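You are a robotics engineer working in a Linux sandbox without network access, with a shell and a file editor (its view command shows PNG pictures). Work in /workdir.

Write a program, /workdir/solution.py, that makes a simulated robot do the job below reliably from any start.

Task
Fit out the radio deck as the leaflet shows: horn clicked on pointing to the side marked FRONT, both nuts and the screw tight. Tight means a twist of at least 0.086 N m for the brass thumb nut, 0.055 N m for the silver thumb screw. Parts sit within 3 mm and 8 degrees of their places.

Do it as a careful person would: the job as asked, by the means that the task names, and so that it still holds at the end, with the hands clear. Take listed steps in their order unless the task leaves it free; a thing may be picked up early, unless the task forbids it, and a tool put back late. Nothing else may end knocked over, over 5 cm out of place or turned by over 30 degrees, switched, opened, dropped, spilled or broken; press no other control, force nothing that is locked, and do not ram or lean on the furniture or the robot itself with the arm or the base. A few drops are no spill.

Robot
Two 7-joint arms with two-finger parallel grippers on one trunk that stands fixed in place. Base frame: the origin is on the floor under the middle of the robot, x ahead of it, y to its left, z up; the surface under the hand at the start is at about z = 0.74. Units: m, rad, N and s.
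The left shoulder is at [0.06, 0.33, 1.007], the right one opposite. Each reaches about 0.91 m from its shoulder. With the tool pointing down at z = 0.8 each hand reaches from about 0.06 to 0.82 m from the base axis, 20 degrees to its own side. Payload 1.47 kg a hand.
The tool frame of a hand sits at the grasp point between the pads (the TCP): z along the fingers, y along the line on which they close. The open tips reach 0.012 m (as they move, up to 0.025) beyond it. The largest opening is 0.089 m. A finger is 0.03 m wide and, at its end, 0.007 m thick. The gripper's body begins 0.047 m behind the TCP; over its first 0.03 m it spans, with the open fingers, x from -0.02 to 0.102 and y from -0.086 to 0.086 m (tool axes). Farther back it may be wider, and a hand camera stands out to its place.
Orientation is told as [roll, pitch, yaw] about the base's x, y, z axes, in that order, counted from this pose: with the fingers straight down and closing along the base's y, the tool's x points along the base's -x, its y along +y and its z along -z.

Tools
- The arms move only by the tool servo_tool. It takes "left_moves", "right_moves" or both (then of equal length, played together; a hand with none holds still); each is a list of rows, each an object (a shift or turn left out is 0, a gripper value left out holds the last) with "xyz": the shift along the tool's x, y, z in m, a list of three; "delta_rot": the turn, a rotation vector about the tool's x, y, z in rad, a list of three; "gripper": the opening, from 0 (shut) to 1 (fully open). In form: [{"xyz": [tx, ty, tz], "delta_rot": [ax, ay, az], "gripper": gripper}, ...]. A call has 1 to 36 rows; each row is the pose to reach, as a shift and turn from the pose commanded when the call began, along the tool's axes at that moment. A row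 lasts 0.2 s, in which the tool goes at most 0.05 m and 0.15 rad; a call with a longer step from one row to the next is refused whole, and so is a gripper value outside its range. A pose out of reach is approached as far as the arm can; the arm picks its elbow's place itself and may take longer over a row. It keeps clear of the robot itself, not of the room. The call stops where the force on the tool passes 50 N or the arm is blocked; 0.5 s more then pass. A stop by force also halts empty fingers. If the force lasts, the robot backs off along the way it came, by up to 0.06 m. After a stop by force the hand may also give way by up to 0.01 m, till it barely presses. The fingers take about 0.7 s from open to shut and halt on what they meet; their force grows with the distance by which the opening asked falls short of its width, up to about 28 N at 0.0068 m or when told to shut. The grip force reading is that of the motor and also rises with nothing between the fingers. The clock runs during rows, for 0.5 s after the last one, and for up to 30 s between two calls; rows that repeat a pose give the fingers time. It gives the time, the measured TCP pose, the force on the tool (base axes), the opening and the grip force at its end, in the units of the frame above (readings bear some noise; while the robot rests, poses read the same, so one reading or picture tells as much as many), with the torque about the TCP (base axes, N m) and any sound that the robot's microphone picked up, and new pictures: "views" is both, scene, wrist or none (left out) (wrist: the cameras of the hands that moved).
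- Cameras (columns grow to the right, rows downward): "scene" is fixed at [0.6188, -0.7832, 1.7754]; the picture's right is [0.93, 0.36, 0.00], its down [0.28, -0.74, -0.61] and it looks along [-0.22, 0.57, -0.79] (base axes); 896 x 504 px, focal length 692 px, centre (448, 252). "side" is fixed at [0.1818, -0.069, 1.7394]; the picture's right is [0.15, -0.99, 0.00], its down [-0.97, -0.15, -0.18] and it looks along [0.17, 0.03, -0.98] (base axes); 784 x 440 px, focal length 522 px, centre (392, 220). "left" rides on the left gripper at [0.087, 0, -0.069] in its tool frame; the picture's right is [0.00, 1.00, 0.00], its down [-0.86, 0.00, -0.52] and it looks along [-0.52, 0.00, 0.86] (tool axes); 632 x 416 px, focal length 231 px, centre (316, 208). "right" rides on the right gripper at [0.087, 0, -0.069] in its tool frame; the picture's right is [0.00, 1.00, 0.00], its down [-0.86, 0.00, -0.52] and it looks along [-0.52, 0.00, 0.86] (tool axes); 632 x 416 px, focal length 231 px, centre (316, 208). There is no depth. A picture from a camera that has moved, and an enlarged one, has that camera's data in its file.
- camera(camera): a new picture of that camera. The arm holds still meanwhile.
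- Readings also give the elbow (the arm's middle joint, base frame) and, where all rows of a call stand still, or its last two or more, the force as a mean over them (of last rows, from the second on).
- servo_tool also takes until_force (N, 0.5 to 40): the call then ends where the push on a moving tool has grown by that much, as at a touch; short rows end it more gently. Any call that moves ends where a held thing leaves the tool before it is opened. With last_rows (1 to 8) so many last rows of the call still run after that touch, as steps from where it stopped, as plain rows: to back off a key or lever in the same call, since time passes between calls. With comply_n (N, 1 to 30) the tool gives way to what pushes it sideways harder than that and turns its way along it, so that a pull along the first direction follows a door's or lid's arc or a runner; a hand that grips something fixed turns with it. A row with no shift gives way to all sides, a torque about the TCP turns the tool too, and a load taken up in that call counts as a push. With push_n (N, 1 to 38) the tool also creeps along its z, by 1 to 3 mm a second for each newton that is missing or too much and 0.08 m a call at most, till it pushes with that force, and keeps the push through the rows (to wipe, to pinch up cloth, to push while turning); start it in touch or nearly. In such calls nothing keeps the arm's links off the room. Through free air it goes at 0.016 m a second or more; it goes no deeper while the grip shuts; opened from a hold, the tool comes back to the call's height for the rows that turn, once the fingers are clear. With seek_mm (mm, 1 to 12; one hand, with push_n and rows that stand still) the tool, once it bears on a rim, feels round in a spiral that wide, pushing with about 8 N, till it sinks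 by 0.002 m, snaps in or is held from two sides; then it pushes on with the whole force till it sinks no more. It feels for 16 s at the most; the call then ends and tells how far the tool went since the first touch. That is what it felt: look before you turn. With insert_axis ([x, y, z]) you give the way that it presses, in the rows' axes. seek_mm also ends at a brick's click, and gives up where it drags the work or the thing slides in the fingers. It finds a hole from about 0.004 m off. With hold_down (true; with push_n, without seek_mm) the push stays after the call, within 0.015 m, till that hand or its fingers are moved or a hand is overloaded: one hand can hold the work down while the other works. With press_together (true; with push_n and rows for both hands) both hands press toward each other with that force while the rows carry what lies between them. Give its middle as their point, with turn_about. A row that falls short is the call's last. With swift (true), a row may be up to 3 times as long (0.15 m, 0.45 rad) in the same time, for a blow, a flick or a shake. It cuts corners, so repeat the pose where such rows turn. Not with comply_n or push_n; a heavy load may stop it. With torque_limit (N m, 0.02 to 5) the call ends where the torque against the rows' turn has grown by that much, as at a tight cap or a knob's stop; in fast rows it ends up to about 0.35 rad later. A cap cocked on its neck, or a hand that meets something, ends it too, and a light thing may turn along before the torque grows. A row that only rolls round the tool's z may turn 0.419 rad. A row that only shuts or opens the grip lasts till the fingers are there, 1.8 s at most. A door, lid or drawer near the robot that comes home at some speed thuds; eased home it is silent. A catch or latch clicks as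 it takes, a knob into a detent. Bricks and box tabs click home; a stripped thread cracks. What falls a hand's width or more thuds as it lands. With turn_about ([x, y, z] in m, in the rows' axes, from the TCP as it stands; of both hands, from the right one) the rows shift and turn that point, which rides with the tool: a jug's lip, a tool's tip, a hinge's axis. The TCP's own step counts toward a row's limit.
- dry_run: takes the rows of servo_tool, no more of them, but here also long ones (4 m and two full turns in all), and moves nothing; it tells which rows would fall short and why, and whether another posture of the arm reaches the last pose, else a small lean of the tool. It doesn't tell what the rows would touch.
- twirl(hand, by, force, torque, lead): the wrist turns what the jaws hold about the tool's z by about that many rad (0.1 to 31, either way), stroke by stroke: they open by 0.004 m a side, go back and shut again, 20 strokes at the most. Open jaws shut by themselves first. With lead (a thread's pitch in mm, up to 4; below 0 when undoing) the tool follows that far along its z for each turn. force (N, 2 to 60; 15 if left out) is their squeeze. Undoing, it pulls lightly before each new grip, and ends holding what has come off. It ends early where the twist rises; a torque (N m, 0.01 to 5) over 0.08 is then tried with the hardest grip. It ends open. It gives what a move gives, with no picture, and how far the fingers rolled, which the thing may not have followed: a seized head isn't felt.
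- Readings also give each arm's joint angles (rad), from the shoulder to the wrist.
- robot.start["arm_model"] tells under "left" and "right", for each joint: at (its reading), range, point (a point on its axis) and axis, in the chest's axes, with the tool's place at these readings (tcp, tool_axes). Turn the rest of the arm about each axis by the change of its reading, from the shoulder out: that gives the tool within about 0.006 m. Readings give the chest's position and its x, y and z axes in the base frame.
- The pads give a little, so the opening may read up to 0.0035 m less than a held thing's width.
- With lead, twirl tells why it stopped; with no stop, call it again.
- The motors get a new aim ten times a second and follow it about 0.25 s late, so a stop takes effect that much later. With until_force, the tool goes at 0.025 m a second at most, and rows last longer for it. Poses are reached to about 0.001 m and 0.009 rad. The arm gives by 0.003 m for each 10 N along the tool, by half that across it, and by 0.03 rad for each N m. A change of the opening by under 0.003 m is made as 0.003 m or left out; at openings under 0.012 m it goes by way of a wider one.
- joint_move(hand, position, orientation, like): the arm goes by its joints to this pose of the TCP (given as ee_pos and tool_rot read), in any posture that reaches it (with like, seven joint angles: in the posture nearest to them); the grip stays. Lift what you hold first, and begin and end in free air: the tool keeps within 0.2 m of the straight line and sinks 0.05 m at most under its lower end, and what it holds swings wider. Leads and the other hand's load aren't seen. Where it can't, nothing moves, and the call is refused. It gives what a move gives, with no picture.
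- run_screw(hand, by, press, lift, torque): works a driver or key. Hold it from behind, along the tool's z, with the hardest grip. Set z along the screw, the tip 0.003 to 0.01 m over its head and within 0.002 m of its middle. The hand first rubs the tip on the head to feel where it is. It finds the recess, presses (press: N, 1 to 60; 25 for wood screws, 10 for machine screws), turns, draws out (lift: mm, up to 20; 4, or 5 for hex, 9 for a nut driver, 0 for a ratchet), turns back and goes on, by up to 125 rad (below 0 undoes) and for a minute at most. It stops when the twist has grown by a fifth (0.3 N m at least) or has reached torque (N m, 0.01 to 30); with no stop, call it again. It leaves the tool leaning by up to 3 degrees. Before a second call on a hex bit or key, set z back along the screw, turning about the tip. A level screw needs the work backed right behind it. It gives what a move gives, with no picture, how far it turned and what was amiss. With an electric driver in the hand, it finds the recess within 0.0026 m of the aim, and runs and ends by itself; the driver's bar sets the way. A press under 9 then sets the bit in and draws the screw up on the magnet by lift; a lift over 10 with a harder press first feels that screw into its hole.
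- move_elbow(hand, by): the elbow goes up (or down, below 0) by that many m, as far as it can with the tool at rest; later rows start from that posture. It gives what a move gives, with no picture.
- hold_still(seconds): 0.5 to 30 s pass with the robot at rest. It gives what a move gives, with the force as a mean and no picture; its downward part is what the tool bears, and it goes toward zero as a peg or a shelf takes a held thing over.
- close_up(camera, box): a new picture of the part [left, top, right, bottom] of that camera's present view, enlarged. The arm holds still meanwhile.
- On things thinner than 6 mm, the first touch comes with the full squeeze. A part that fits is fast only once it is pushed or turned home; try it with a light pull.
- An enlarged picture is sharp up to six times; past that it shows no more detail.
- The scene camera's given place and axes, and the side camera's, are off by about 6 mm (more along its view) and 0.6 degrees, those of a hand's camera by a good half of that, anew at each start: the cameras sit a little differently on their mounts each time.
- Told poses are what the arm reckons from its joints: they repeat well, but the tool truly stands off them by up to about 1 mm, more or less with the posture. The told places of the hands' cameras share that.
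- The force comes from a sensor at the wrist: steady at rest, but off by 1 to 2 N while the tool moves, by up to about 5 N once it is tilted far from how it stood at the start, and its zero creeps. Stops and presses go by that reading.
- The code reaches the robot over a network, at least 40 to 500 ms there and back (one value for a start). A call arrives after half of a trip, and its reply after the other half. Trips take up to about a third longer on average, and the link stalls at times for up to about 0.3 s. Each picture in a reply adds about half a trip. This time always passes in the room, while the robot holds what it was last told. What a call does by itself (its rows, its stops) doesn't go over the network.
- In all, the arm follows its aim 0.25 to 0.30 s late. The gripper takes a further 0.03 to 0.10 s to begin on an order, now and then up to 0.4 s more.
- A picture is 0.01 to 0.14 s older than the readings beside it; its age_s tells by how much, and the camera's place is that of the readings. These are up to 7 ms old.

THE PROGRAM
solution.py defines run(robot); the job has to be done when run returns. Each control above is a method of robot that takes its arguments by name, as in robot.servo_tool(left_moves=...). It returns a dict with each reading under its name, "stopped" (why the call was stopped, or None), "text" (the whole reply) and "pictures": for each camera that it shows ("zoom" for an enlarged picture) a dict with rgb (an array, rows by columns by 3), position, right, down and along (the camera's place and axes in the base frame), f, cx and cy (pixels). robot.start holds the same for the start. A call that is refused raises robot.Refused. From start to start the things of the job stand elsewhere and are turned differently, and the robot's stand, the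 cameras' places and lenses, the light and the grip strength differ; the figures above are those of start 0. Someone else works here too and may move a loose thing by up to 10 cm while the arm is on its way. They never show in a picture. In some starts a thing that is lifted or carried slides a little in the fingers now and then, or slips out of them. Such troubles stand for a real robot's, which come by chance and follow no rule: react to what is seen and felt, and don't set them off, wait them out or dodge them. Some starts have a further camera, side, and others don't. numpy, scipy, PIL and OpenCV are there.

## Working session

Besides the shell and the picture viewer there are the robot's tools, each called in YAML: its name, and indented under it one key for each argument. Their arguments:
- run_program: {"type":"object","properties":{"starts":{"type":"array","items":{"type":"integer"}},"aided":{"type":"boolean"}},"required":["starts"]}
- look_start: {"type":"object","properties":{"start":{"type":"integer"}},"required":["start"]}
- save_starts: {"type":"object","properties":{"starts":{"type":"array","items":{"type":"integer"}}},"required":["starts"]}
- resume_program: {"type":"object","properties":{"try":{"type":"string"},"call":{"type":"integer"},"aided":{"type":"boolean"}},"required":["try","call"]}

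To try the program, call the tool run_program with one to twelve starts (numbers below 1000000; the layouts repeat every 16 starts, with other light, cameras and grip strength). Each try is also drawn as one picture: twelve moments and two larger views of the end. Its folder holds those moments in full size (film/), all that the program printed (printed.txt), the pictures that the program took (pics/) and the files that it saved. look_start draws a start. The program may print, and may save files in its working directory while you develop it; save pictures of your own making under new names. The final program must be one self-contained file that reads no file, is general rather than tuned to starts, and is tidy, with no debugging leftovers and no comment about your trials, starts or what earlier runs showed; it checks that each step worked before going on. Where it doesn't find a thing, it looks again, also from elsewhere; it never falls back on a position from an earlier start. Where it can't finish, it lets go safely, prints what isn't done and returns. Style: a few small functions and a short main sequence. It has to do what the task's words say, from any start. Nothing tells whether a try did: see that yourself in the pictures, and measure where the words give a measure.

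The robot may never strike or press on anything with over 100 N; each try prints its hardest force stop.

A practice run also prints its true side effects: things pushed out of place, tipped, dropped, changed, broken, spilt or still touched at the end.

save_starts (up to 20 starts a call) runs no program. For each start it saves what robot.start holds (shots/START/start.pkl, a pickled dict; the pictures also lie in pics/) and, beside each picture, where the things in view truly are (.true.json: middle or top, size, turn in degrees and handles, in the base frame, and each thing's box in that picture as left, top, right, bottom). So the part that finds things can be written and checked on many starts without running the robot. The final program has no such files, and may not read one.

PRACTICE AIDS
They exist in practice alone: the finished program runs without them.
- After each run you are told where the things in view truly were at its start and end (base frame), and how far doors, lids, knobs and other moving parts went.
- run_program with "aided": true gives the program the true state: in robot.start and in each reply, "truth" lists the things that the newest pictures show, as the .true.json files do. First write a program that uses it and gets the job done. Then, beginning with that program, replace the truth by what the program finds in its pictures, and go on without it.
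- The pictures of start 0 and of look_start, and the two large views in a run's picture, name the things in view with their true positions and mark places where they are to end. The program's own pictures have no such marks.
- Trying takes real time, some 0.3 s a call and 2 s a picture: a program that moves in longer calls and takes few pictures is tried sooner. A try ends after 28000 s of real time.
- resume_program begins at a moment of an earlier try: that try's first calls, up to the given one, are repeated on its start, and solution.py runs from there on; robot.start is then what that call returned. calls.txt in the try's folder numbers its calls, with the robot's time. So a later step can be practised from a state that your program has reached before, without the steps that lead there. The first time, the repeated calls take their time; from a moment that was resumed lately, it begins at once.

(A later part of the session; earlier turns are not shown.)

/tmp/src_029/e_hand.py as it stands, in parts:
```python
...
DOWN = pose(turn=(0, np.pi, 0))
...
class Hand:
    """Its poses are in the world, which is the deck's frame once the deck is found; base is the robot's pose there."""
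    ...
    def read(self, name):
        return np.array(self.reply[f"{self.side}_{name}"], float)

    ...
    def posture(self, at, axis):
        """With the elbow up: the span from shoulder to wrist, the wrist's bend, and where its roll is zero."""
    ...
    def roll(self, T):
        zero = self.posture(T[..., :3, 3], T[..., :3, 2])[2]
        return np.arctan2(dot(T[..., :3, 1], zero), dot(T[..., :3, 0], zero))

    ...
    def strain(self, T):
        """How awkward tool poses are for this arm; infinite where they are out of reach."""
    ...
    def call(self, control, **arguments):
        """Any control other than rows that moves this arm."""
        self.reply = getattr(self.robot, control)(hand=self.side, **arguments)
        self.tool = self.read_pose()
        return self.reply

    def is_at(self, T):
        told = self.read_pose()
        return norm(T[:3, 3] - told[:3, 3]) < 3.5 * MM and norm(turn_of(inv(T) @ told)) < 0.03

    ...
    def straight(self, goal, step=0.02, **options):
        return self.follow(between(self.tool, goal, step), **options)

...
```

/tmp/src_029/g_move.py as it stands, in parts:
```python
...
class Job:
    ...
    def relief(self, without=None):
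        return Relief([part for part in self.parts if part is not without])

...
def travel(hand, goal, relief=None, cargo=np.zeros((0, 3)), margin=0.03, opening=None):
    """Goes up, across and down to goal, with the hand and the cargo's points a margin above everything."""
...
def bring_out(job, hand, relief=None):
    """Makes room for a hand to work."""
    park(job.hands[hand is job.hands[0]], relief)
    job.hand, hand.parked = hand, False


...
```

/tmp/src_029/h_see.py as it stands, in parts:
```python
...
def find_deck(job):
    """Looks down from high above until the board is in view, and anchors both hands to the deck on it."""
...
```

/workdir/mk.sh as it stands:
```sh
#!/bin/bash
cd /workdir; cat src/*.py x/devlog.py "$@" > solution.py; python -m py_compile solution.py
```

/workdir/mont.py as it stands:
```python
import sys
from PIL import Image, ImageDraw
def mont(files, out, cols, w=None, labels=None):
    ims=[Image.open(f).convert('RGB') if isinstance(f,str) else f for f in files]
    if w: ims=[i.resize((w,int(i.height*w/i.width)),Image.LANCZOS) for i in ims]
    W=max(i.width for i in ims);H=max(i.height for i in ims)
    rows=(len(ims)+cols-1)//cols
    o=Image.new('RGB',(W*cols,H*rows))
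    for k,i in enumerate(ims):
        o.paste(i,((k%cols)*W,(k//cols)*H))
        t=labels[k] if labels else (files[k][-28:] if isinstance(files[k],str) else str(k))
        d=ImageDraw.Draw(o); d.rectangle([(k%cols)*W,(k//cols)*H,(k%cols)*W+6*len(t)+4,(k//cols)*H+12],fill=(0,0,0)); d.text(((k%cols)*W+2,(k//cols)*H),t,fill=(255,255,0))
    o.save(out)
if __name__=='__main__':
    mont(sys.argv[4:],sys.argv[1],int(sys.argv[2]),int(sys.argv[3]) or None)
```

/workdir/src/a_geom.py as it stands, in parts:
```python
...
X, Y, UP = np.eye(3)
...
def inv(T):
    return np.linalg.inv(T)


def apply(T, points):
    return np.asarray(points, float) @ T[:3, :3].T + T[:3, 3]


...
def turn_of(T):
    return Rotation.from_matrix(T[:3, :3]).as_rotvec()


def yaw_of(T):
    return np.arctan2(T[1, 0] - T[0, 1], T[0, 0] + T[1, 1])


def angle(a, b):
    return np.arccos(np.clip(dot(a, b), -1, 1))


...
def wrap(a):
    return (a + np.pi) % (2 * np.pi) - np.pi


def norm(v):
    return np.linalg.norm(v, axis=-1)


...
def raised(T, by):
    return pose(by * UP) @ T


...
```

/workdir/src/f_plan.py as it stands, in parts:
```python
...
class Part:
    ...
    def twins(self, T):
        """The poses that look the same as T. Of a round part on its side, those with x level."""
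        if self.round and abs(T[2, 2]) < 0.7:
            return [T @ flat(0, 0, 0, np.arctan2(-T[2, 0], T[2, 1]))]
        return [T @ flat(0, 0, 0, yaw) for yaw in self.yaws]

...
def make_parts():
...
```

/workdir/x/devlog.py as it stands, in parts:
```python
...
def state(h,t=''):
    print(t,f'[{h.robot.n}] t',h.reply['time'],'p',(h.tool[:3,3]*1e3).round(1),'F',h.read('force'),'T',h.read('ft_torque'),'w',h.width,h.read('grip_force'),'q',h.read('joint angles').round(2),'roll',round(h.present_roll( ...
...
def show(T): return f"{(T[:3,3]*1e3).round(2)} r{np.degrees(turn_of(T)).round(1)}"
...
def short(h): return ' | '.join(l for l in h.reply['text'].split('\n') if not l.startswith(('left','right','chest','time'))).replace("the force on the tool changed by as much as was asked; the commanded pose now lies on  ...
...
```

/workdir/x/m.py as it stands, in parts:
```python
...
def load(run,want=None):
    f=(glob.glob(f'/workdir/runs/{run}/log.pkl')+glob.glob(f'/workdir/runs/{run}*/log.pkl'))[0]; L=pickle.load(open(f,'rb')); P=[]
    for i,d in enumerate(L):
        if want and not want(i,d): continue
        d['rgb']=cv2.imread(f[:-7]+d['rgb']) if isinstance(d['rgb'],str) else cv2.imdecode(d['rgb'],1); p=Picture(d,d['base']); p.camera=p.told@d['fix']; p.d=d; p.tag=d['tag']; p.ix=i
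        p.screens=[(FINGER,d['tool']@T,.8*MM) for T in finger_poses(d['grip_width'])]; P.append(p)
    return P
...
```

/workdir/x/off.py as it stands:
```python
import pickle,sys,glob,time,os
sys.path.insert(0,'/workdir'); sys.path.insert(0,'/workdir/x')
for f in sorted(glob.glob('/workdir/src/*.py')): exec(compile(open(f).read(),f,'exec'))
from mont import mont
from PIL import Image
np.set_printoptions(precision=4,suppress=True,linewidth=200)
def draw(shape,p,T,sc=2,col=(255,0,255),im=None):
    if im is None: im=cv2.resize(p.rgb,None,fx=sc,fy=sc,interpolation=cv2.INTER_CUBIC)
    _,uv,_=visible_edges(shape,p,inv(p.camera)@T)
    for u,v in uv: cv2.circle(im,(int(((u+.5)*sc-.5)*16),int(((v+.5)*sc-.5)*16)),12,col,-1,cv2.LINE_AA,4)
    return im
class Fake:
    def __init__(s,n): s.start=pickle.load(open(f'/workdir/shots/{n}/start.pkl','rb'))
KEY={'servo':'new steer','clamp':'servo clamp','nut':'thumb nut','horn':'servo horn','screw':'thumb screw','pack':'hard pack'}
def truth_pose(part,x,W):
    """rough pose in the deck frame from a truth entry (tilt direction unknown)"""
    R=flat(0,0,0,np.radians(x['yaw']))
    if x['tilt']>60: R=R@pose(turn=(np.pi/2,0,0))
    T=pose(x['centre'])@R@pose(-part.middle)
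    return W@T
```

```bash
cd /workdir && cut -c1-220 runs/030_start15/full.txt | sed -n '8,40p'; echo; sed -n '/SNAP to_horn/,/SNAP to_pack/p' runs/030_start12/full.txt | cut -c1-220 | grep -v torque_limit | head -50
```

```text
SNAP to_servo call 87
take left lean0 spot[0. 7.] [95] servo est [ 133.47 -160.85  -10.3 ] r[  0.   -0.  -35.7] | true-est [ 0.1 -1.  -0.3] yaw -36 tilt 0 #25
    until_force [97] t 183.7 tool [ 133.8 -161.2   37.5] F [0. 0. 0.] T [ 0.   -0.01  0.01] w 0.0296 
    until_force [99] t 186.6 part [ 132.9 -160.4   14.5] F [-0.2 -0.2 -1. ] T [ 0.02 -0.03  0.  ] w 0.0201 
servo: it slipped in the fingers
    until_force [114] t 200.8 part [-47.6  -0.2  51.8] F [-0.1 -0.1 -0.9] T [ 0.01 -0.02  0.  ] w 0.0056 
    until_force [119] t 209.9 part [  1.3 -79.5  24.4] F [-0.1 -0.2 -0.9] T [ 0.03 -0.02  0.  ] w 0.0056 
servo: the left arm does not reach
    until_force [124] t 217.8 part [ -2.  -75.   26.3] F [ 0.2 -0.2 -0.8] T [0.03 0.01 0.  ] w 0.0056 
    until_force [129] t 225.6 part [  0.2 -75.6  26.2] F [-0.1 -0.2 -0.7] T [ 0.03 -0.02  0.  ] w 0.0056 
servo: the left arm does not reach
    until_force [134] t 233.4 part [  0.1 -74.8  26.3] F [-0.1  0.  -0.6] T [ 0.01 -0.03 -0.01] w 0.0056 
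   [136 t238.0] servo_tool stopped=stopped in row 2 (left hand): the force on the tool passed its limit at 50 N (the readings are from after the stop); the commanded pose is now the measured one
    until_force [138] t 240.7 part [  0.  -75.   37.4] F [-0.2 -0.4 -1. ] T [ 0.06 -0.03  0.  ] w 0.0056 stops so far: 1, the hardest at 50 N
servo: the left arm does not reach
    until_force [143] t 248.9 part [ -0.1 -75.1  26.6] F [-0.2 -0.1 -0.5] T [ 0.   -0.03  0.  ] w 0.0056 stops so far: 1, the hardest at 50 N
   [145 t253.1] servo_tool stopped=stopped in row 2 (left hand): the force on the tool passed its limit at 50 N (the readings are from after the stop); the commanded pose is now the measured one
    until_force [147] t 255.6 part [ -0.5 -75.3  37.3] F [-0.5  0.  -1. ] T [-0.01 -0.08  0.  ] w 0.0056 stops so far: 2, the hardest at 50 N
servo: the left arm does not reach
    until_force [152] t 263.6 part [ -0.2 -75.4  26.4] F [-0.1 -0.3 -0.9] T [ 0.03 -0.02  0.01] w 0.0056 stops so far: 2, the hardest at 50 N
    until_force [157] t 271.5 part [ -0.7 -75.3  25.4] F [-0.2 -0.3 -1.1] T [ 0.04 -0.03  0.  ] w 0.0056 stops so far: 2, the hardest at 50 N
servo: the left arm does not reach
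    until_force [162] t 279.3 part [  0.1 -75.   26.4] F [-0.4 -0.5 -1.2] T [ 0.06 -0.07  0.01] w 0.0056 stops so far: 2, the hardest at 50 N
Stopped: the servo could not be fitted. Not done: servo, clamp, first nut, second nut, horn, screw, pack.

SNAP to_horn call 501
found [515] horn est [-144.19  -47.94   -0.26] r[   0.    -0.  -123.8] | true-est [-0.3 -0.3 -0.9] yaw -124 tilt 5 #105
take right lean0 spot[0.  3.2] [524] horn est [-143.31  -47.88   -0.26] r[   0.    -0.  -124.1] | true-est [ 0.5  0.9 -0.4] yaw -124 tilt 5 #106
    until_force [526] t 947.1 tool [-142.6  -48.5   27.2] F [0.1 0.2 0.2] T [-0.03 -0.01  0.03] w 0.0236 
    until_force [528] t 950.6 part [-143.8  -47.8   25. ] F [ 0.2  0.3 -0.1] T [-0.05  0.01  0.02] w 0.0139 
    until_force [550] t 971.3 part [-58.4   0.5  59.5] F [0.4 0.  0.5] T [0.   0.02 0.04] w 0.0139 stopped in row 3 (right hand): touch
    push_n,comply_n [551] t 974.0 part [-59.    0.6  59.3] F [ 0.3 -0.8  5.3] T [-0.12  0.09  0.05] w 0.0139 
    push_n,seek_mm [553] t 992.1 part [-58.3  -1.2  59.4] F [2.6 3.7 2.6] T [ 0.01 -0.02  0.03] w 0.0139 the right tool went since the first touch: [-0.0001, -0.0004, 0.0001]
    until_force [556] t 994.6 part [-56.1  -2.2  69.1] F [ 0.4  0.3 -0.5] T [-0.04  0.03  0.03] w 0.0139 
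    until_force [565] t 1000.1 part [-58.7   1.1  59.8] F [ 0.5  0.2 -0.1] T [-0.01  0.04  0.04] w 0.0139 stopped in row 3 (right hand): touch
    push_n,comply_n [566] t 1002.8 part [-59.2   1.6  59.7] F [0.6 0.1 5.1] T [-0.08  0.05  0.04] w 0.0139 
    push_n,seek_mm [568] t 1009.9 part [-58.1  -1.6  59.9] F [0.9 1.8 0.2] T [0.02 0.   0.01] w 0.0139 the right tool went since the first touch: [-0.0023, -0.0006, 0.0001] | stopped in row 10 (right hand): it sank and b
    until_force [570] t 1011.3 part [-57.8  -2.   68.6] F [ 0.4  0.2 -0.3] T [-0.02  0.02  0.01] w 0.0139 
    until_force [586] t 1020.8 part [-58.7   0.7  60.2] F [0.7 0.3 0.4] T [-0.04  0.06  0.02] w 0.0139 stopped in row 3 (right hand): touch
    push_n,comply_n [587] t 1023.5 part [-58.8   0.9  60. ] F [0.7 0.2 5.4] T [-0.07  0.07  0.03] w 0.0139 
    push_n,seek_mm [589] t 1031.1 part [-58.   -1.9  60.2] F [ 0.9  1.6 -0.1] T [-0.03  0.05  0.02] w 0.0139 the right tool went since the first touch: [-0.003, -0.0008, 0.0001] | stopped in row 10 (right hand): it sank 
    until_force [591] t 1032.6 part [-57.6  -1.8  68.6] F [ 0.4  0.4 -0.3] T [-0.05  0.03  0.02] w 0.0139 
horn: it does not go in
    until_force [593] t 1035.5 part [-57.7  -1.7  88.4] F [ 0.3  0.2 -0.1] T [-0.05  0.02  0.02] w 0.0139 
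    until_force [599] t 1047.8 part [-220.   -10.2    2.6] F [0.6 0.1 0.1] T [0.02 0.05 0.03] w 0.0139 stopped in row 7 (right hand): touch
take right lean5 spot[0.  3.2] [610] horn est [-219.93   -7.38    0.3 ] r[4.5 0.5 1.1] | true-est [ 0.6  1.  -0.7] yaw 1 tilt 5 #139
    until_force [612] t 1071.6 tool [-218.7  -10.6   27.2] F [ 0.5  0.3 -0.3] T [-0.04  0.04  0.02] w 0.0236 
    until_force [614] t 1075.0 part [-219.1   -7.4   25.4] F [ 0.3  0.3 -0.3] T [-0.04  0.02  0.02] w 0.0139 
    until_force [627] t 1085.7 part [-57.5   0.8  60.5] F [ 2.4  0.7 -0.2] T [-0.04 -0.07  0.02] w 0.0137 stopped in row 3 (right hand): touch
    push_n,comply_n [628] t 1088.3 part [-57.9   1.2  58.3] F [ 0.4 -0.3  5.8] T [-0.04  0.01  0.04] w 0.0137 
measure [634] horn est None #149
measure [639] horn est [-58.21   0.68  58.55] r[0.  0.3 3.2] | true-est [ 1.6  1.1 -2. ] yaw 9 tilt 6 #151
    until_force [646] t 1108.7 tool [-57.9   0.5  89.1] F [ 0.4  0.5 -0.1] T [-0.08  0.03  0.03] w 0.0 stopped in row 4 (right hand): touch
    push_n,comply_n [647] t 1111.3 tool [-57.9   0.7  88.8] F [-0.4  0.  12.2] T [-0.05  0.02  0.03] w 0.0 
   [649] ['heard: snap']
    push_n,comply_n [649] t 1115.1 tool [-57.   -0.1  87.9] F [-0.7 -1.1 23.3] T [-0.09  0.08  0.02] w 0.0 heard: snap
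measure [654] horn est [-58.22   0.65  56.85] r[-0.   0.1  0.9] | true-est [ 2.1  1.  -0.9] yaw 10 tilt 0 #154
SNAP to_screw call 654
take left lean0 spot[0. 5.] [666] screw est [167.32 -16.71   6.24] r[85.2 34.4 34.4] | true-est [-1.5  0.1 -1. ] yaw 45 tilt 90 #155
    until_force [668] t 1152.5 tool [178.  -27.7  25.1] F [-1.   0.2 -0.4] T [-0.02 -0.15  0.  ] w 0.0228 
    until_force [670] t 1156.1 part [167.2 -16.7  31.4] F [-0.8  0.2 -0.3] T [-0.03 -0.12 -0.01] w 0.012 
    until_force [677] t 1166.9 part [  5.1 -66.5   6.4] F [-1.1  0.   0.2] T [-0.04 -0.14 -0.01] w 0.012 stopped in row 8 (left hand): touch
take right lean45 spot[-9.   3.2] [688] screw est [  5.25 -66.19   6.24] r[ 87.7 -23.6 -23.6] | true-est [ 0.5 -0.  -0.2] yaw -30 tilt 90 #158
    until_force [690] t 1195.6 tool [ -7.3 -87.   28.6] F [0.2 0.2 0. ] T [-0.09 -0.03 -0.02] w 0.0221 stopped in row 7 (right hand): touch
    until_force [693] t 1200.2 part [  4.7 -66.4  31.7] F [ 0.4  0.5 -0.9] T [-0.09 -0.07 -0.04] w 0.012 
    until_force [703] t 1216.6 part [-58.1  -3.3  63.2] F [0.3 0.1 0.3] T [-0.02 -0.02  0.05] w 0.012 stopped in row 8 (right hand): touch
    until_force [710] t 1221.4 part [-58.1   0.4  59.1] F [ 0.4  0.9 -0.7] T [-0.03 -0.03  0.02] w 0.012 stopped in row 3 (right hand): touch
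measure [715] screw est [-57.75   0.66  60.57] r[ -0.1  -0.1 -74.8] | true-est [ 0.6  0.6 -1.8] yaw 5 tilt 0 #168
    until_force [721] t 1237.0 tool [-57.9   1.4  89.9] F [ 0.3  0.2 -0.3] T [-0.04  0.02  0.03] w 0.0192 
    twirl [757] t 1345.6 tool [-58.3   0.9  90.2] F [ 0.2  0.2 -0.5] T [-0.05  0.    0.02] w 0.0192 fingers rolled: 0.017 | strokes: 2 | stopped: the twist at the wrist rose to the torque asked for
measure [762] screw est [-58.09   0.57  57.56] r[  0.    0.2 -74.8] | true-est [ 0.3  0.6 -0.6] yaw 5 tilt 0 #171
SNAP to_pack call 762
```

```bash
cd /workdir && python x/m.py 030_start12 list,520,655; python x/m.py 030_start12:106:107:108:116:118:139:140:141:145:147:151:154 x 4 480 && echo ok
```

```text
106:recognise@524 107:see_held@529 108:see_held@535 109:see_deck@536 110:see_held@538 111:see_deck@539 112:see_held@541 113:see_deck@542 114:see_held@544 115:see_deck@545 116:see_held@547 117:see_deck@548 118:see_held@555 119:see_held@557 120:see_deck@558 121:see_held@560 122:see_deck@561 123:see_held@563 124:see_deck@564 125:see_held@569 126:see_held@571 127:see_deck@572 128:see_held@574 129:see_deck@575 130:see_held@577 131:see_deck@578 132:see_held@580 133:see_deck@581 134:see_held@583 135:see_deck@584 136:see_held@590 137:see_held@598 138:recognise@606 139:recognise@610 140:see_held@615 141:see_held@619 142:see_deck@620 143:see_held@622 144:see_deck@623 145:see_held@625 146:see_deck@626 147:see_held@630 148:see_deck@633 149:measure@634 150:see_deck@638 151:measure@639 152:see_deck@643 153:see_deck@653 154:measure@654 
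ok
```

View /workdir/v/a.png

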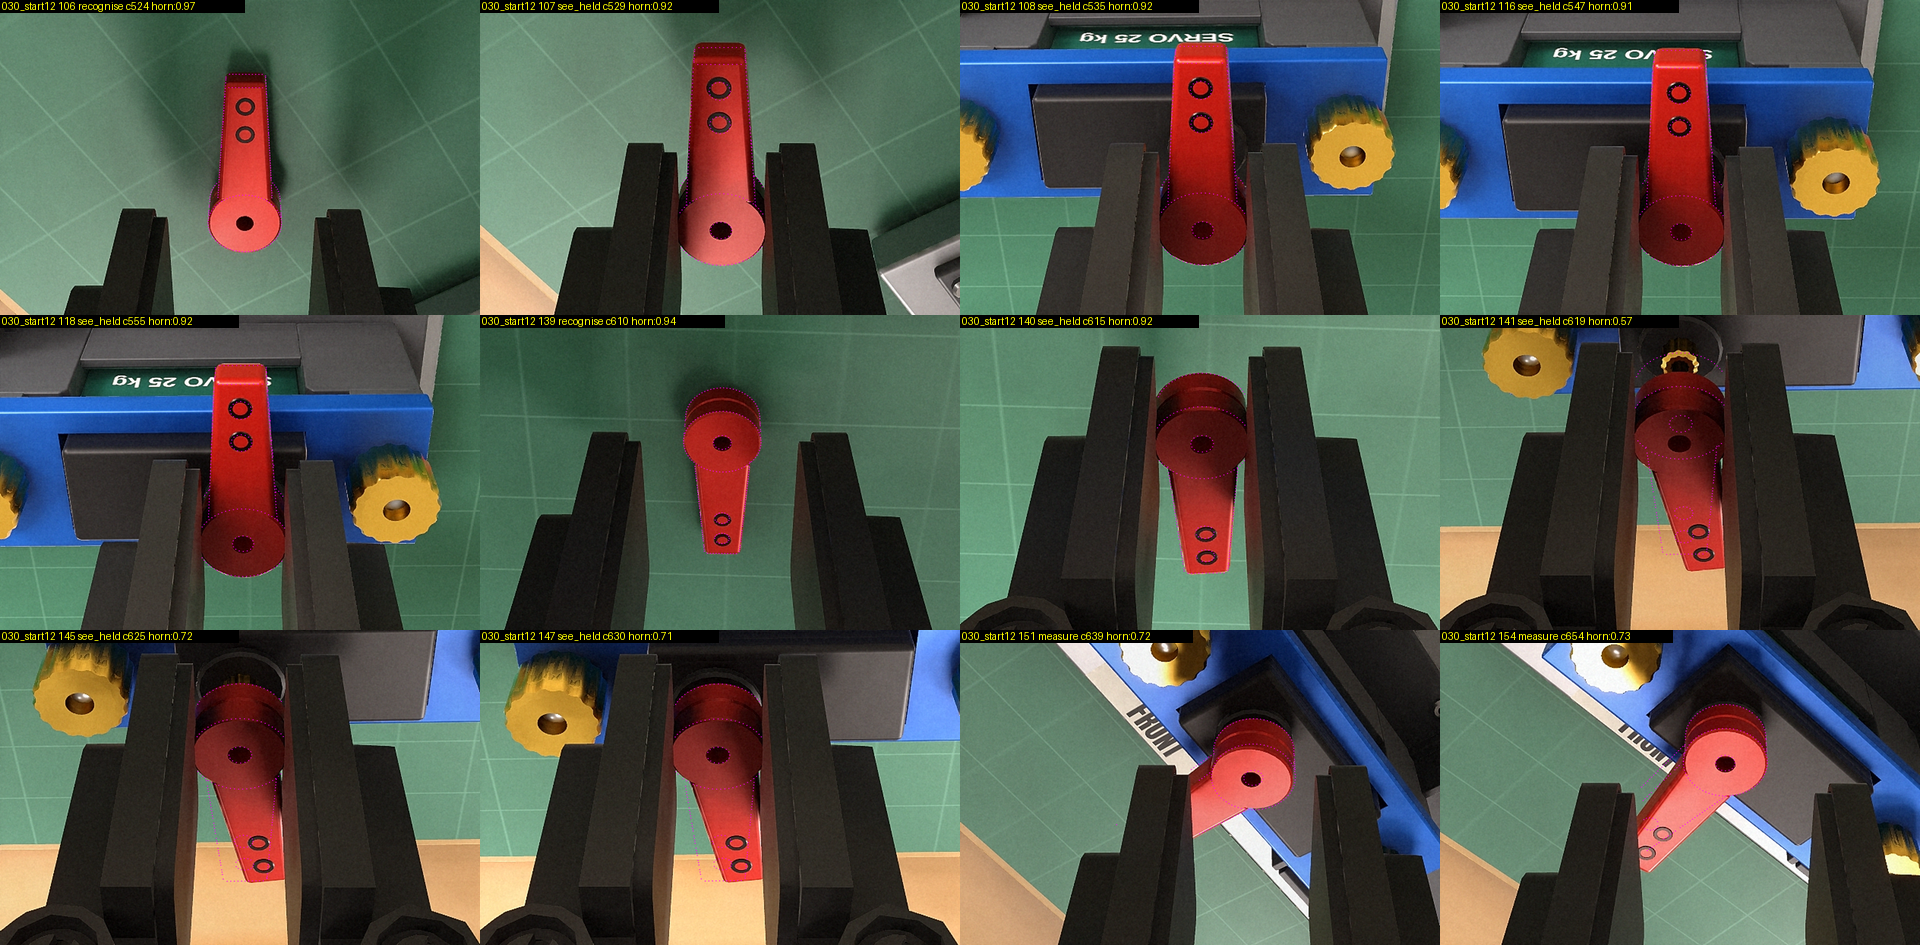

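```bash
cd /workdir && cat > x/t11.py <<'EOF'
"""t11.py glob partname tags : logged fits against truth"""
exec(open('/workdir/x/off.py').read())
PARTS={p.name:p for p in make_parts()}
for f in sorted(glob.glob(f'/workdir/runs/{sys.argv[1]}/log.pkl')):
    L=pickle.load(open(f,'rb')); out=[]
    for i,d in enumerate(L):
        if d['tag'] in sys.argv[3].split(',') and d['fits'] and d['fits'][-1][0].endswith(sys.argv[2]):
            n,T,s=max(d['fits'],key=lambda x:x[2]); part=PARTS[n]; T=d['tool']@d['mount']@d['fix']@T
            th=d['truth']; th=th if isinstance(th,list) else th['things']; th=[t for t in th if KEY[n.split()[-1]] in t['name']]
            if not th: continue
            c=apply(T,part.middle); t=min(th,key=lambda t:norm(apply(d['base'],t['centre'])-c)); e=(apply(d['base'],t['centre'])-c)*1e3
            out.append(f"#{i} s{s:.2f} tilt{np.degrees(angle(T[:3,2],UP)):.0f}/{t['tilt']} y{np.degrees(wrap(np.radians(t['yaw'])+yaw_of(d['base'])-yaw_of(T))):.0f} dz{e[2]:.1f}")
    print(f.split('/')[-2],' | '.join(out[:int(sys.argv[4])]))
EOF
python x/t11.py '030_*' horn see_held 6; grep -H "horn est" runs/030_*/full.txt | grep take | cut -c9-170; grep -H "take .* horn" -A12 runs/030_*/full.txt | grep "part \[-5" | cut -c9-150
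```

```text
030_start12 #107 s0.92 tilt2/6 y0 dz-1.6 | #108 s0.92 tilt0/3 y-0 dz-1.5 | #110 s0.88 tilt0/3 y0 dz-2.0 | #112 s0.89 tilt0/4 y0 dz-2.9 | #114 s0.90 tilt1/4 y0 dz-3.5 | #116 s0.91 tilt1/4 y0 dz-4.1
030_start13 #90 s0.94 tilt1/4 y-0 dz-0.2 | #91 s0.92 tilt0/4 y0 dz-0.5 | #93 s0.92 tilt0/4 y0 dz-0.6 | #95 s0.93 tilt0/4 y1 dz-1.3 | #97 s0.95 tilt0/4 y0 dz-0.5 | #99 s0.94 tilt0/4 y1 dz-0.2
030_start14 #100 s0.85 tilt1/2 y0 dz-1.2 | #101 s0.77 tilt0/2 y1 dz-1.3 | #103 s0.84 tilt1/2 y0 dz-1.7 | #105 s0.82 tilt0/2 y-1 dz-2.4 | #107 s0.85 tilt1/2 y-1 dz-2.9 | #109 s0.84 tilt1/3 y-1 dz-3.0
030_start15 
030_start16 #102 s0.89 tilt1/3 y-1 dz-0.8 | #103 s0.89 tilt0/2 y-1 dz-0.2 | #105 s0.89 tilt0/2 y-0 dz-0.5 | #107 s0.89 tilt0/2 y-1 dz-0.7 | #109 s0.90 tilt1/1 y0 dz-0.9
030_start17 #122 s0.93 tilt1/2 y0 dz-0.7 | #123 s0.87 tilt0/2 y-0 dz-1.3 | #125 s0.87 tilt0/2 y0 dz-1.1 | #127 s0.88 tilt0/2 y0 dz-1.4 | #129 s0.88 tilt1/2 y0 dz-1.2
030_start18 #101 s0.93 tilt0/1 y1 dz-1.1 | #102 s0.95 tilt0/2 y1 dz-1.0 | #104 s0.96 tilt0/2 y0 dz-1.4 | #106 s0.97 tilt0/1 y-0 dz-1.7 | #108 s0.95 tilt0/1 y-0 dz-1.3
030_start19 #88 s0.95 tilt0/0 y0 dz-0.2 | #89 s0.92 tilt0/0 y0 dz-0.6 | #91 s0.92 tilt0/0 y-0 dz-1.5 | #93 s0.94 tilt0/0 y-0 dz-1.2 | #95 s0.92 tilt0/0 y-0 dz-1.3
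030_start21 #102 s0.94 tilt2/1 y1 dz-1.5 | #103 s0.90 tilt0/0 y-0 dz-1.0 | #105 s0.89 tilt0/0 y0 dz-1.5 | #107 s0.91 tilt0/0 y0 dz-1.1 | #109 s0.89 tilt0/0 y-0 dz-1.5 | #111 s0.89 tilt0/0 y-0 dz-1.6
030_start22 #98 s0.94 tilt0/2 y0 dz-0.5 | #99 s0.89 tilt0/2 y-0 dz-0.5 | #101 s0.90 tilt0/2 y-0 dz-0.8 | #103 s0.89 tilt0/1 y0 dz-1.6 | #105 s0.90 tilt0/1 y0 dz-1.6
030_start25 #92 s0.95 tilt1/0 y0 dz-0.9 | #93 s0.96 tilt0/0 y0 dz-0.3 | #95 s0.91 tilt5/7 y1 dz-1.3 | #96 s0.86 tilt0/4 y0 dz-1.3 | #98 s0.87 tilt0/4 y1 dz-1.4 | #100 s0.92 tilt0/4 y1 dz-1.2
030_start26 #91 s0.87 tilt6/4 y-1 dz-3.6 | #92 s0.89 tilt0/2 y0 dz-3.1 | #94 s0.88 tilt0/2 y-0 dz-2.4 | #96 s0.87 tilt0/2 y0 dz-3.1 | #98 s0.88 tilt0/2 y-0 dz-3.3 | #100 s0.87 tilt0/2 y-0 dz-2.2
_start12/full.txt:take right lean0 spot[0.  3.2] [524] horn est [-143.31  -47.88   -0.26] r[   0.    -0.  -124.1] | true-est [ 0.5  0.9 -0.4] yaw -124 tilt 5 #106
_start12/full.txt:take right lean5 spot[0.  3.2] [610] horn est [-219.93   -7.38    0.3 ] r[4.5 0.5 1.1] | true-est [ 0.6  1.  -0.7] yaw 1 tilt 5 #139
_start13/full.txt:take right lean0 spot[0.  3.2] [477] horn est [-133.75   63.82    0.04] r[-0.  -0.  -0.7] | true-est [-0.5 -0.8 -0.8] yaw -0 tilt 0 #89
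_start14/full.txt:take right lean0 spot[0.  3.2] [485] horn est [-122.8    31.72   -0.26] r[  -0.    -0.  -116.8] | true-est [-0.6  0.8 -0.3] yaw -116 tilt 0 #99
_start16/full.txt:take right lean0 spot[0.  3.2] [499] horn est [-134.54   63.32   -0.26] r[-0.   0.  -0.6] | true-est [0.2 1.8 0.3] yaw -1 tilt 0 #101
_start17/full.txt:take left lean0 spot[0.  3.2] [574] horn est [-131.07   20.65   -0.26] r[  -0.    -0.  -135.3] | true-est [ 0.8 -0.3 -0.4] yaw -136 tilt 0 #121
_start18/full.txt:take left lean0 spot[0.  3.2] [592] horn est [-133.19   65.54    0.04] r[-0.  -0.  -1.2] | true-est [ 0.1 -1.1 -0.9] yaw -1 tilt 0 #100
_start19/full.txt:take right lean0 spot[0.  3.2] [482] horn est [-134.59   62.92   -0.26] r[-0.  -0.  -0.6] | true-est [-0.1  0.7 -0.3] yaw -0 tilt 0 #87
_start21/full.txt:take left lean0 spot[0.  3.2] [507] horn est [-131.69   29.46    0.04] r[  -0.    -0.  -141.6] | true-est [ 0.   1.6 -1.2] yaw -141 tilt 0 #101
_start22/full.txt:take right lean0 spot[0.  3.2] [488] horn est [-136.96   23.52    0.04] r[  0.   -0.  155.9] | true-est [-0.7  0.3 -0.6] yaw 156 tilt 0 #97
_start25/full.txt:take left lean15 spot[9.  3.2] [452] horn est [-134.89   63.15   -0.26] r[-0.   0.  -0.7] | true-est [ 0.4 -1.1 -0.9] yaw -0 tilt 0 #91
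_start25/full.txt:take left lean5 spot[0.  3.2] [468] horn est [-207.48  -20.51    0.32] r[  3.7  -3.7 -90.1] | true-est [ 0.6 -0.8 -0.5] yaw -90 tilt 5 #94
_start26/full.txt:take left lean5 spot[9.  3.2] [462] horn est [-148.77   36.9     2.09] r[ 5.3 -2.1 71.3] | true-est [-0.6 -1.2 -3. ] yaw 71 tilt 6 #90
_start12/full.txt-    until_force [550] t 971.3 part [-58.4   0.5  59.5] F [0.4 0.  0.5] T [0.   0.02 0.04] w 0.0139 stopped in row 3 (right h
_start12/full.txt-    push_n,comply_n [551] t 974.0 part [-59.    0.6  59.3] F [ 0.3 -0.8  5.3] T [-0.12  0.09  0.05] w 0.0139 
_start12/full.txt-    push_n,seek_mm [553] t 992.1 part [-58.3  -1.2  59.4] F [2.6 3.7 2.6] T [ 0.01 -0.02  0.03] w 0.0139 the right tool went
_start12/full.txt-    until_force [556] t 994.6 part [-56.1  -2.2  69.1] F [ 0.4  0.3 -0.5] T [-0.04  0.03  0.03] w 0.0139 
_start12/full.txt-    until_force [565] t 1000.1 part [-58.7   1.1  59.8] F [ 0.5  0.2 -0.1] T [-0.01  0.04  0.04] w 0.0139 stopped in row 3 (
_start12/full.txt-    push_n,comply_n [566] t 1002.8 part [-59.2   1.6  59.7] F [0.6 0.1 5.1] T [-0.08  0.05  0.04] w 0.0139 
_start12/full.txt-    push_n,seek_mm [568] t 1009.9 part [-58.1  -1.6  59.9] F [0.9 1.8 0.2] T [0.02 0.   0.01] w 0.0139 the right tool went s
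_start12/full.txt-    until_force [570] t 1011.3 part [-57.8  -2.   68.6] F [ 0.4  0.2 -0.3] T [-0.02  0.02  0.01] w 0.0139 
_start12/full.txt-    until_force [586] t 1020.8 part [-58.7   0.7  60.2] F [0.7 0.3 0.4] T [-0.04  0.06  0.02] w 0.0139 stopped in row 3 (rig
_start12/full.txt-    push_n,comply_n [587] t 1023.5 part [-58.8   0.9  60. ] F [0.7 0.2 5.4] T [-0.07  0.07  0.03] w 0.0139 
_start12/full.txt-    until_force [627] t 1085.7 part [-57.5   0.8  60.5] F [ 2.4  0.7 -0.2] T [-0.04 -0.07  0.02] w 0.0137 stopped in row 3 (
_start12/full.txt-    push_n,comply_n [628] t 1088.3 part [-57.9   1.2  58.3] F [ 0.4 -0.3  5.8] T [-0.04  0.01  0.04] w 0.0137 
_start13/full.txt-    until_force [501] t 778.2 part [-57.7   1.1  59.7] F [-0.3  0.  -0.7] T [ 0.   -0.06  0.  ] w 0.0141 stopped in row 3 (r
_start13/full.txt-    push_n,comply_n [502] t 780.8 part [-57.8   1.1  59.6] F [0.6 1.2 3.1] T [-0.01 -0.09  0.01] w 0.0141 
_start13/full.txt-    push_n,seek_mm [504] t 792.2 part [-58.2  -0.   57.1] F [0.5 0.  0.5] T [ 0.   -0.03  0.01] w 0.0141 the right tool went
_start14/full.txt-    until_force [509] t 973.1 part [-58.3   0.   60.1] F [-0.7  0.1 -1.3] T [0.2  0.17 0.02] w 0.0141 stopped in row 3 (righ
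_start14/full.txt-    push_n,comply_n [510] t 976.0 part [-58.7  -0.2  58.3] F [-0.1 -0.3  5.6] T [0.15 0.11 0.02] w 0.0141 
_start16/full.txt-    until_force [516] t 917.0 part [-57.7   0.1  60.4] F [-0.3  0.7  0.4] T [-0.09 -0.09  0.01] w 0.014 stopped in row 3 (ri
_start16/full.txt-    push_n,comply_n [517] t 919.7 part [-57.9   0.3  60.4] F [-0.6  0.2  6.1] T [-0.17 -0.08  0.01] w 0.014 
_start16/full.txt-    push_n,seek_mm [519] t 929.2 part [-58.5   0.7  57.8] F [-1.6  0.   1.6] T [-0.16 -0.1   0.  ] w 0.014 the right tool we
_start17/full.txt-    until_force [592] t 1219.4 part [-57.7   1.4  60. ] F [-0.3 -0.8  1. ] T [ 0.13 -0.04  0.  ] w 0.014 stopped in row 3 (l
_start17/full.txt-    push_n,comply_n [593] t 1222.5 part [-57.7   1.5  59.9] F [-0.4 -0.2  5.1] T [ 0.09 -0.03 -0.01] w 0.014 
_start17/full.txt-    push_n,seek_mm [595] t 1233.6 part [-59.    1.2  57.6] F [-0.6 -1.9  2.4] T [ 0.13 -0.08  0.  ] w 0.014 the left tool we
_start18/full.txt-    until_force [609] t 1140.1 part [-57.3   0.3  57.8] F [-0.5  0.2  1.4] T [-0.03 -0.02 -0.01] w 0.0139 
_start19/full.txt-    until_force [499] t 808.8 part [-57.8   1.3  60.2] F [-0.4  0.   0.2] T [-0.01 -0.05 -0.02] w 0.0141 stopped in row 3 (r
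_start19/full.txt-    push_n,comply_n [500] t 811.4 part [-58.4   1.3  57.4] F [-1.   0.6  4.9] T [-0.05 -0.02 -0.01] w 0.0141 
_start21/full.txt-    until_force [532] t 922.3 part [-57.9   0.7  58.2] F [ 0.2  0.  -0.1] T [0.   0.02 0.  ] w 0.014 stopped in row 4 (left 
_start22/full.txt-    until_force [506] t 832.4 part [-57.6   0.3  60.2] F [ 0.  -0.6  0.1] T [ 0.09  0.01 -0.02] w 0.0139 stopped in row 4 (r
_start22/full.txt-    push_n,comply_n [507] t 835.0 part [-58.5   0.8  57.9] F [-0.4 -1.5  5.5] T [ 0.03  0.01 -0.01] w 0.0139 
_start25/full.txt-    until_force [492] t 841.0 part [-58.3   0.2  59.6] F [-0.6 -0.4 -0.1] T [ 0.1  -0.13  0.04] w 0.0139 stopped in row 3 (l
_start25/full.txt-    push_n,comply_n [493] t 843.7 part [-58.5   0.4  57.7] F [-0.5 -0.4  4.3] T [ 0.07 -0.13  0.05] w 0.0139 
_start26/full.txt-    until_force [486] t 872.7 part [-57.4   0.3  58.4] F [0.7 0.  0. ] T [-0.01  0.09  0.01] w 0.014 stopped in row 4 (left 
```

```bash
cd /workdir && sed -n '555,562p' runs/030_start19/calls.txt | cut -c1-250; sed -n '564,572p' runs/030_start14/calls.txt | cut -c1-250; python - <<'EOF'
exec(open('/workdir/x/off.py').read())
for run,ix in (('030_start19',(104,105,112,113)),('030_start14',(120,121)),('030_start12',(158,159,160,161,168)),('030_start22',range(108,122))):
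    L=pickle.load(open(f'runs/{run}/log.pkl','rb'))
    for i in ix:
        d=L[i]; T=inv(d['base'])@d['tool']; print(run,i,d['tag'],d['hand'],d['call'],T[:3,3].round(3),'z',T[:3,2].round(2),'x',T[:3,0].round(2),d['joints'].round(2))
print(pickle.load(open('shots/0/start.pkl','rb'))['arm_model']['left']['range'])
EOF
```

```text
555 903.7 s servo_tool
556 903.8 s close_up
557 905.3 s servo_tool
558 911.3 s servo_tool
559 912.6 s servo_tool
560 913.8 s servo_tool
561 917.7 s servo_tool
562 923.3 s servo_tool
564 1090.7 s servo_tool
565 1091.1 s close_up
566 1093.1 s servo_tool
567 1101.7 s servo_tool
568 1102.8 s servo_tool
569 1104.0 s move_elbow
570 1105.1 s servo_tool
571 1106.5 s servo_tool
572 1108.4 s servo_tool
030_start19 104 recognise right 551 [ 0.337 -0.052  0.806] z [-0.    0.01 -1.  ] x [-0.86  0.5   0.01] [ 0.88  0.04 -0.09  2.52  0.02  0.57 -1.85]
030_start19 105 see_held right 556 [ 0.321 -0.043  0.804] z [ 0.63 -0.32 -0.7 ] x [-0.63  0.32 -0.71] [ 1.15  0.18  0.04  2.47 -1.07  0.95 -0.62]
030_start19 112 recognise left 617 [ 0.341 -0.05   0.804] z [ 0.  0. -1.] x [-1.   -0.01 -0.  ] [ 0.44  0.3   0.5   2.22 -0.24  0.67 -2.03]
030_start19 113 see_held left 622 [ 0.322 -0.047  0.803] z [ 0.71 -0.   -0.71] x [-0.71  0.01 -0.71] [ 0.92  0.24  0.29  2.41 -1.44  0.79 -0.73]
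030_start14 120 recognise left 560 [0.412 0.092 0.805] z [-0.01  0.   -1.  ] x [-1.   -0.    0.01] [ 0.3   0.14  0.29  2.4  -0.06  0.61 -2.5 ]
030_start14 121 see_held left 565 [0.391 0.091 0.802] z [ 0.71  0.02 -0.71] x [-0.7  -0.02 -0.71] [ 0.53  0.04  0.26  2.66 -1.83  0.58 -0.62]
030_start12 158 recognise right 688 [ 0.34  -0.053  0.801] z [-0.   -0.01 -1.  ] x [-0.87  0.5  -0.  ] [ 0.84  0.06 -0.06  2.52 -0.    0.57 -1.84]
030_start12 159 see_held right 694 [ 0.323 -0.043  0.804] z [ 0.62 -0.35 -0.71] x [-0.61  0.36 -0.71] [ 1.13  0.19  0.06  2.45 -1.04  0.97 -0.6 ]
030_start12 160 see_held right 699 [ 0.414 -0.01   0.847] z [-0.19  0.68 -0.71] x [-0.2   0.68  0.71] [ 0.78  0.21 -0.33  2.3   1.2   0.92 -2.3 ]
030_start12 161 see_deck right 700 [ 0.414 -0.01   0.847] z [-0.19  0.68 -0.71] x [-0.2   0.68  0.71] [ 0.78  0.21 -0.33  2.3   1.2   0.92 -2.3 ]
030_start12 168 measure right 715 [ 0.42  -0.029  0.852] z [-0.19  0.68 -0.71] x [-0.19  0.69  0.7 ] [ 0.81  0.19 -0.41  2.3   1.16  0.95 -2.29]
030_start22 108 see_deck right 517 [0.411 0.008 0.864] z [-0.   -0.01 -1.  ] x [ 0.71  0.71 -0.  ] [ 0.6   0.2   0.18  2.12 -0.05  0.84  0.02]
030_start22 109 see_deck right 527 [0.409 0.006 0.859] z [-0.01 -0.01 -1.  ] x [ 0.7   0.71 -0.01] [ 0.59  0.2   0.18  2.12 -0.04  0.84  0.01]
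030_start22 110 measure right 528 [0.409 0.006 0.859] z [-0.01 -0.01 -1.  ] x [ 0.7   0.71 -0.01] [ 0.59  0.2   0.18  2.12 -0.04  0.84  0.01]
030_start22 111 recognise right 532 [ 0.349 -0.26   0.806] z [-0.25  0.01 -0.97] x [ 0.97 -0.04 -0.25] [ 0.28 -0.08 -0.07  2.62  0.07  0.84  0.2 ]
030_start22 112 see_held right 537 [ 0.342 -0.259  0.805] z [-0.26  0.01 -0.97] x [ 0.97 -0.02 -0.26] [ 0.28 -0.1  -0.07  2.65  0.08  0.84  0.17]
030_start22 113 see_held right 541 [ 0.402 -0.19   0.791] z [-0.27 -0.   -0.96] x [ 0.96  0.01 -0.27] [0.34 0.17 0.   2.37 0.12 0.86 0.25]
030_start22 114 recognise left 553 [ 0.421 -0.19   0.803] z [-0.  0. -1.] x [-1.   -0.01  0.  ] [ 0.87  0.74  0.13  1.46 -0.1   0.95 -2.1 ]
030_start22 115 see_held left 558 [ 0.399 -0.189  0.805] z [ 0.71  0.   -0.7 ] x [-0.7  -0.   -0.71] [ 1.53  0.65 -0.43  1.85 -0.94  0.6  -1.14]
030_start22 116 see_held left 564 [0.388 0.009 0.845] z [ 0.71 -0.   -0.7 ] x [0.7  0.   0.71] [ 2.26  0.23 -1.35  2.51 -1.37  0.42  2.23]
030_start22 117 see_deck left 565 [0.388 0.009 0.845] z [ 0.71 -0.   -0.7 ] x [0.7  0.   0.71] [ 2.26  0.23 -1.35  2.51 -1.37  0.42  2.23]
030_start22 118 see_held left 570 [0.382 0.009 0.838] z [ 0.71  0.01 -0.71] x [0.71 0.   0.71] [ 2.25  0.25 -1.32  2.52 -1.35  0.41  2.23]
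030_start22 119 see_deck left 571 [0.382 0.009 0.838] z [ 0.71  0.01 -0.71] x [0.71 0.   0.71] [ 2.25  0.25 -1.32  2.52 -1.35  0.41  2.23]
030_start22 120 see_held left 573 [0.387 0.01  0.837] z [ 0.71  0.01 -0.71] x [0.71 0.   0.71] [ 2.22  0.27 -1.31  2.51 -1.35  0.39  2.23]
030_start22 121 see_deck left 574 [0.387 0.01  0.837] z [ 0.71  0.01 -0.71] x [0.71 0.   0.71] [ 2.22  0.27 -1.31  2.51 -1.35  0.39  2.23]
[[-3.05433, 3.05433], [-2.02458, 2.05949], [-3.05433, 3.05433], [-0.05236, 3.15905], [-3.05433, 3.05433], [-1.65806, 3.10669], [-3.05433, 3.05433]]
```

```bash
cd /workdir && cat > x/r1.py <<'EOF'
def run(robot):
    job=Job(robot); find_deck(job); L=_pk.load(open('/workdir/runs/030_start19/log.pkl','rb')); M=_pk.load(open('/workdir/runs/030_start14/log.pkl','rb'))
    screw=job.parts[5]; relief=job.relief()
    cases=[(0,L[113]['tool'],L[113]),(1,L[105]['tool'],L[105]),(0,M[121]['tool'],M[121])]
    fo=Hand.follow
    def follow(self,poses,opening=None,**o):
        r=fo(self,poses,opening,**o); t=short(self)
        if t.strip(): print('  follow',len(poses),self.read('joint angles').round(2),t[:400])
        return r
    Hand.follow=follow
    for side,tool,d in cases:
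        hand=job.hands[side]; bring_out(job,hand,relief)
        travel(hand,raised(tool,0.005),relief,opening=0.012); state(hand,'pick')
        n,T,s=d['fits'][-1]; held=d['mount']@d['fix']@T
        seats=[raised(T,0.011)@inv(held) for T in screw.twins(screw.seat)]
        goal=min(seats,key=hand.strain); print('goal',show(inv(hand.base)@goal),(inv(hand.base)@goal)[:3,2].round(2),'strain',hand.strain(goal),hand.posture(goal[:3,3],goal[:3,2])[:2],'roll',hand.roll(goal))
        try: travel(hand,goal,relief,margin=0.03); state(hand,'seat')
        except (Trouble,robot.Refused) as e:
            print('TROUBLE',e); state(hand,'stuck'); print(hand.posture(hand.tool[:3,3],hand.tool[:3,2])[:2],hand.read('elbow'))
            T=inv(hand.tool)@raised(goal,.03)
            print(robot.dry_run(**{hand.side+'_moves':[{'xyz':T[:3,3].tolist(),'delta_rot':turn_of(T).tolist()}]})['text'][:600])
            hand.straight(raised(hand.tool,.08))
            G=inv(hand.base)@raised(goal,.09)
            try:
                hand.call('joint_move',position=G[:3,3].tolist(),orientation=Rotation.from_matrix((G@inv(DOWN))[:3,:3]).as_euler('xyz').tolist()); state(hand,'jm')
                hand.straight(goal); state(hand,'down'); print(hand.is_at(goal))
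            except robot.Refused as e: print('REFUSED',e)
        hand.straight(raised(hand.tool,.06))
EOF
./mk.sh x/r1.py
```

```text
(no output)
```

run_program:
  starts: [19]
  aided: true

```text
start 19: the program ran to its end; ended at 123 s after 58 calls; force stops 0; side effects: none; picture: runs/031_start19/film.png
truly, at the start (base frame, m): new steering servo middle [0.506, -0.039, 0.772], turned -99.0 degrees; blue servo clamp middle [0.455, 0.166, 0.76], turned -90.0 degrees; yellow hard pack middle [0.271, -0.171, 0.759], turned -179.0 degrees; brass thumb nut middle [0.367, 0.195, 0.754], turned 96.0 degrees; brass thumb nut middle [0.365, 0.165, 0.754], turned -90.0 degrees; red servo horn middle [0.461, 0.085, 0.754], turned -90.0 degrees; silver thumb screw middle [0.352, -0.172, 0.756], turned 151.0 degrees; radio deck middle [0.41, -0.05, 0.778], turned -90.0 degrees; radio deck leaflet middle [0.635, -0.049, 0.873], turned -89.0 degrees; green parts board middle [0.41, -0.05, 0.749], turned -90.0 degrees; yellow tool chest middle [0.405, 0.365, 0.764], turned -90.0 degrees; white cool box lid middle [0.485, 0.38, 0.757], turned -90.0 degrees; beige tent roll middle [0.312, 0.37, 0.761], turned -90.0 degrees; red fire extinguisher middle [0.41, 0.435, 0.774], turned -90.0 degrees; green jerry can middle [0.325, 0.448, 0.774], turned -90.0 degrees; blue cool box middle [0.485, 0.48, 0.765], turned -90.0 degrees
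truly, at the end (base frame, m): new steering servo middle [0.506, -0.039, 0.772], turned -99.0 degrees; blue servo clamp middle [0.455, 0.166, 0.76], turned -90.0 degrees; yellow hard pack middle [0.271, -0.171, 0.759], turned -179.0 degrees; brass thumb nut middle [0.367, 0.195, 0.754], turned 96.0 degrees; brass thumb nut middle [0.365, 0.165, 0.754], turned -90.0 degrees; red servo horn middle [0.461, 0.085, 0.754], turned -90.0 degrees; silver thumb screw middle [0.352, -0.172, 0.756], turned 151.0 degrees; radio deck middle [0.41, -0.05, 0.778], turned -90.0 degrees; green parts board middle [0.41, -0.05, 0.749], turned -90.0 degrees; radio deck leaflet middle [0.635, -0.049, 0.873], turned -89.0 degrees; yellow tool chest middle [0.405, 0.365, 0.764], turned -90.0 degrees; beige tent roll middle [0.312, 0.37, 0.761], turned -90.0 degrees; white cool box lid middle [0.485, 0.38, 0.757], turned -90.0 degrees; red fire extinguisher middle [0.41, 0.435, 0.774], turned -90.0 degrees; green jerry can middle [0.325, 0.448, 0.774], turned -90.0 degrees
1  94.3] F [-0.2 -0.2 -0.3] T [ 0.   -0.04  0.01] w 0.0123 0.1 q [-0.17  0.31  0.88  2.18 -3.04 -0.26 -3.08] roll -1.52 
(np.float64(0.355999968935436), np.float64(0.1912335284124976)) [0.1861 0.31   1.276 ]
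left hand would fall short: row 1 (row 1: joint 5, 7 at its end (1 is at the shoulder); short by 0.06 m and 1.292 rad; another posture of the arm reaches the last pose)
    joint_move [21] t 48.7 tool [-79.2   6.7 186.7] F [ 0.3  0.  -0.2] T [-0.02  0.04 -0.03] w 0.0123 
jm [21] t 48.7 p [-79.2   6.7 186.7] F [ 0.3  0.  -0.2] T [-0.02  0.04 -0.03] w 0.0123 0.1 q [-1.11  1.03  1.65  2.37 -0.42  0.7  -1.05] roll -2.06 
down [22] t 50.3 p [-79.1   5.6  96.1] F [ 0.1  0.2 -0.2] T [-0.05  0.01  0.01] w 0.0123 0.2 q [-0.99  1.06  1.39  2.41 -0.52  0.51 -1.13] roll -2.29 
True
pick [34] t 74.5 p [ -7.3 -88.   58.8] F [-0.5 -0.4 -0.7] T [ 0.   -0.11  0.05] w 0.0117 0.1 q [ 0.31  0.26  0.9   2.46 -1.19  1.11 -0.56] roll 0.63 
goal [414.26 -11.29 845.75] r[ -85.4 -111.6  -35.1] [-0.18  0.68 -0.71] strain 0.2343647080439496 (np.float64(0.37798146019553036), np.float64(0.8572406352102838)) roll 2.2686988973092213
seat [38] t 85.2 p [-36.9   5.6  96.3] F [-0.4 -0.5 -0.3] T [ 0.09 -0.05 -0.07] w 0.0117 0.1 q [ 0.16  0.2   0.32  2.31  1.1   0.81 -2.24] roll 2.27 
pick [48] t 106.3 p [-140.4  -19.8   56.6] F [-0.4 -0.6 -0.9] T [ 0.06 -0.12  0.06] w 0.0123 0.1 q [-1.85 -0.03  2.64  2.67 -1.8   0.55 -0.64] roll -0.6 
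goal [414.19  30.9  845.74] r[  85.6 -111.3   35.3] [-0.18 -0.68 -0.71] strain 0.23095135365018482 (np.float64(0.37028236870902664), np.float64(0.8780107569710243)) roll -2.2905084647835756
TROUBLE row 1 steps farther than a row can; nothing moved
stuck [50] t 113.7 p [-108.6   -5.6  106. ] F [-0.8 -0.5 -0.5] T [ 0.02 -0.13  0.08] w 0.0123 0.0 q [-2.63 -0.1   3.04  2.34 -2.31 -0.32 -3.08] roll -0.83 
(np.float64(0.3461969829416775), np.float64(0.1843730321609465)) [0.134  0.2941 1.2929]
left hand would fall short: row 1 (row 1: joint 3, 7 at its end (1 is at the shoulder); short by 0.035 m and 2.077 rad; another posture of the arm reaches the last pose)
    joint_move [52] t 120.1 tool [-78.7   7.3 187.2] F [ 0.3 -0.2  0.5] T [ 0.08  0.03 -0.03] w 0.0123 
jm [52] t 120.1 p [-78.7   7.3 187.2] F [ 0.3 -0.2  0.5] T [ 0.08  0.03 -0.03] w 0.0123 0.1 q [ 0.35  0.45 -0.12  1.84 -2.18 -1.13  0.99] roll -2.05 
down [53] t 121.7 p [-79.1   5.7  96.3] F [ 0.   0.  -0.6] T [-0.06  0.01  0.  ] w 0.0123 0.1 q [ 0.29  0.61 -0.08  1.92 -2.07 -1.    0.74] roll -2.29 
True
```

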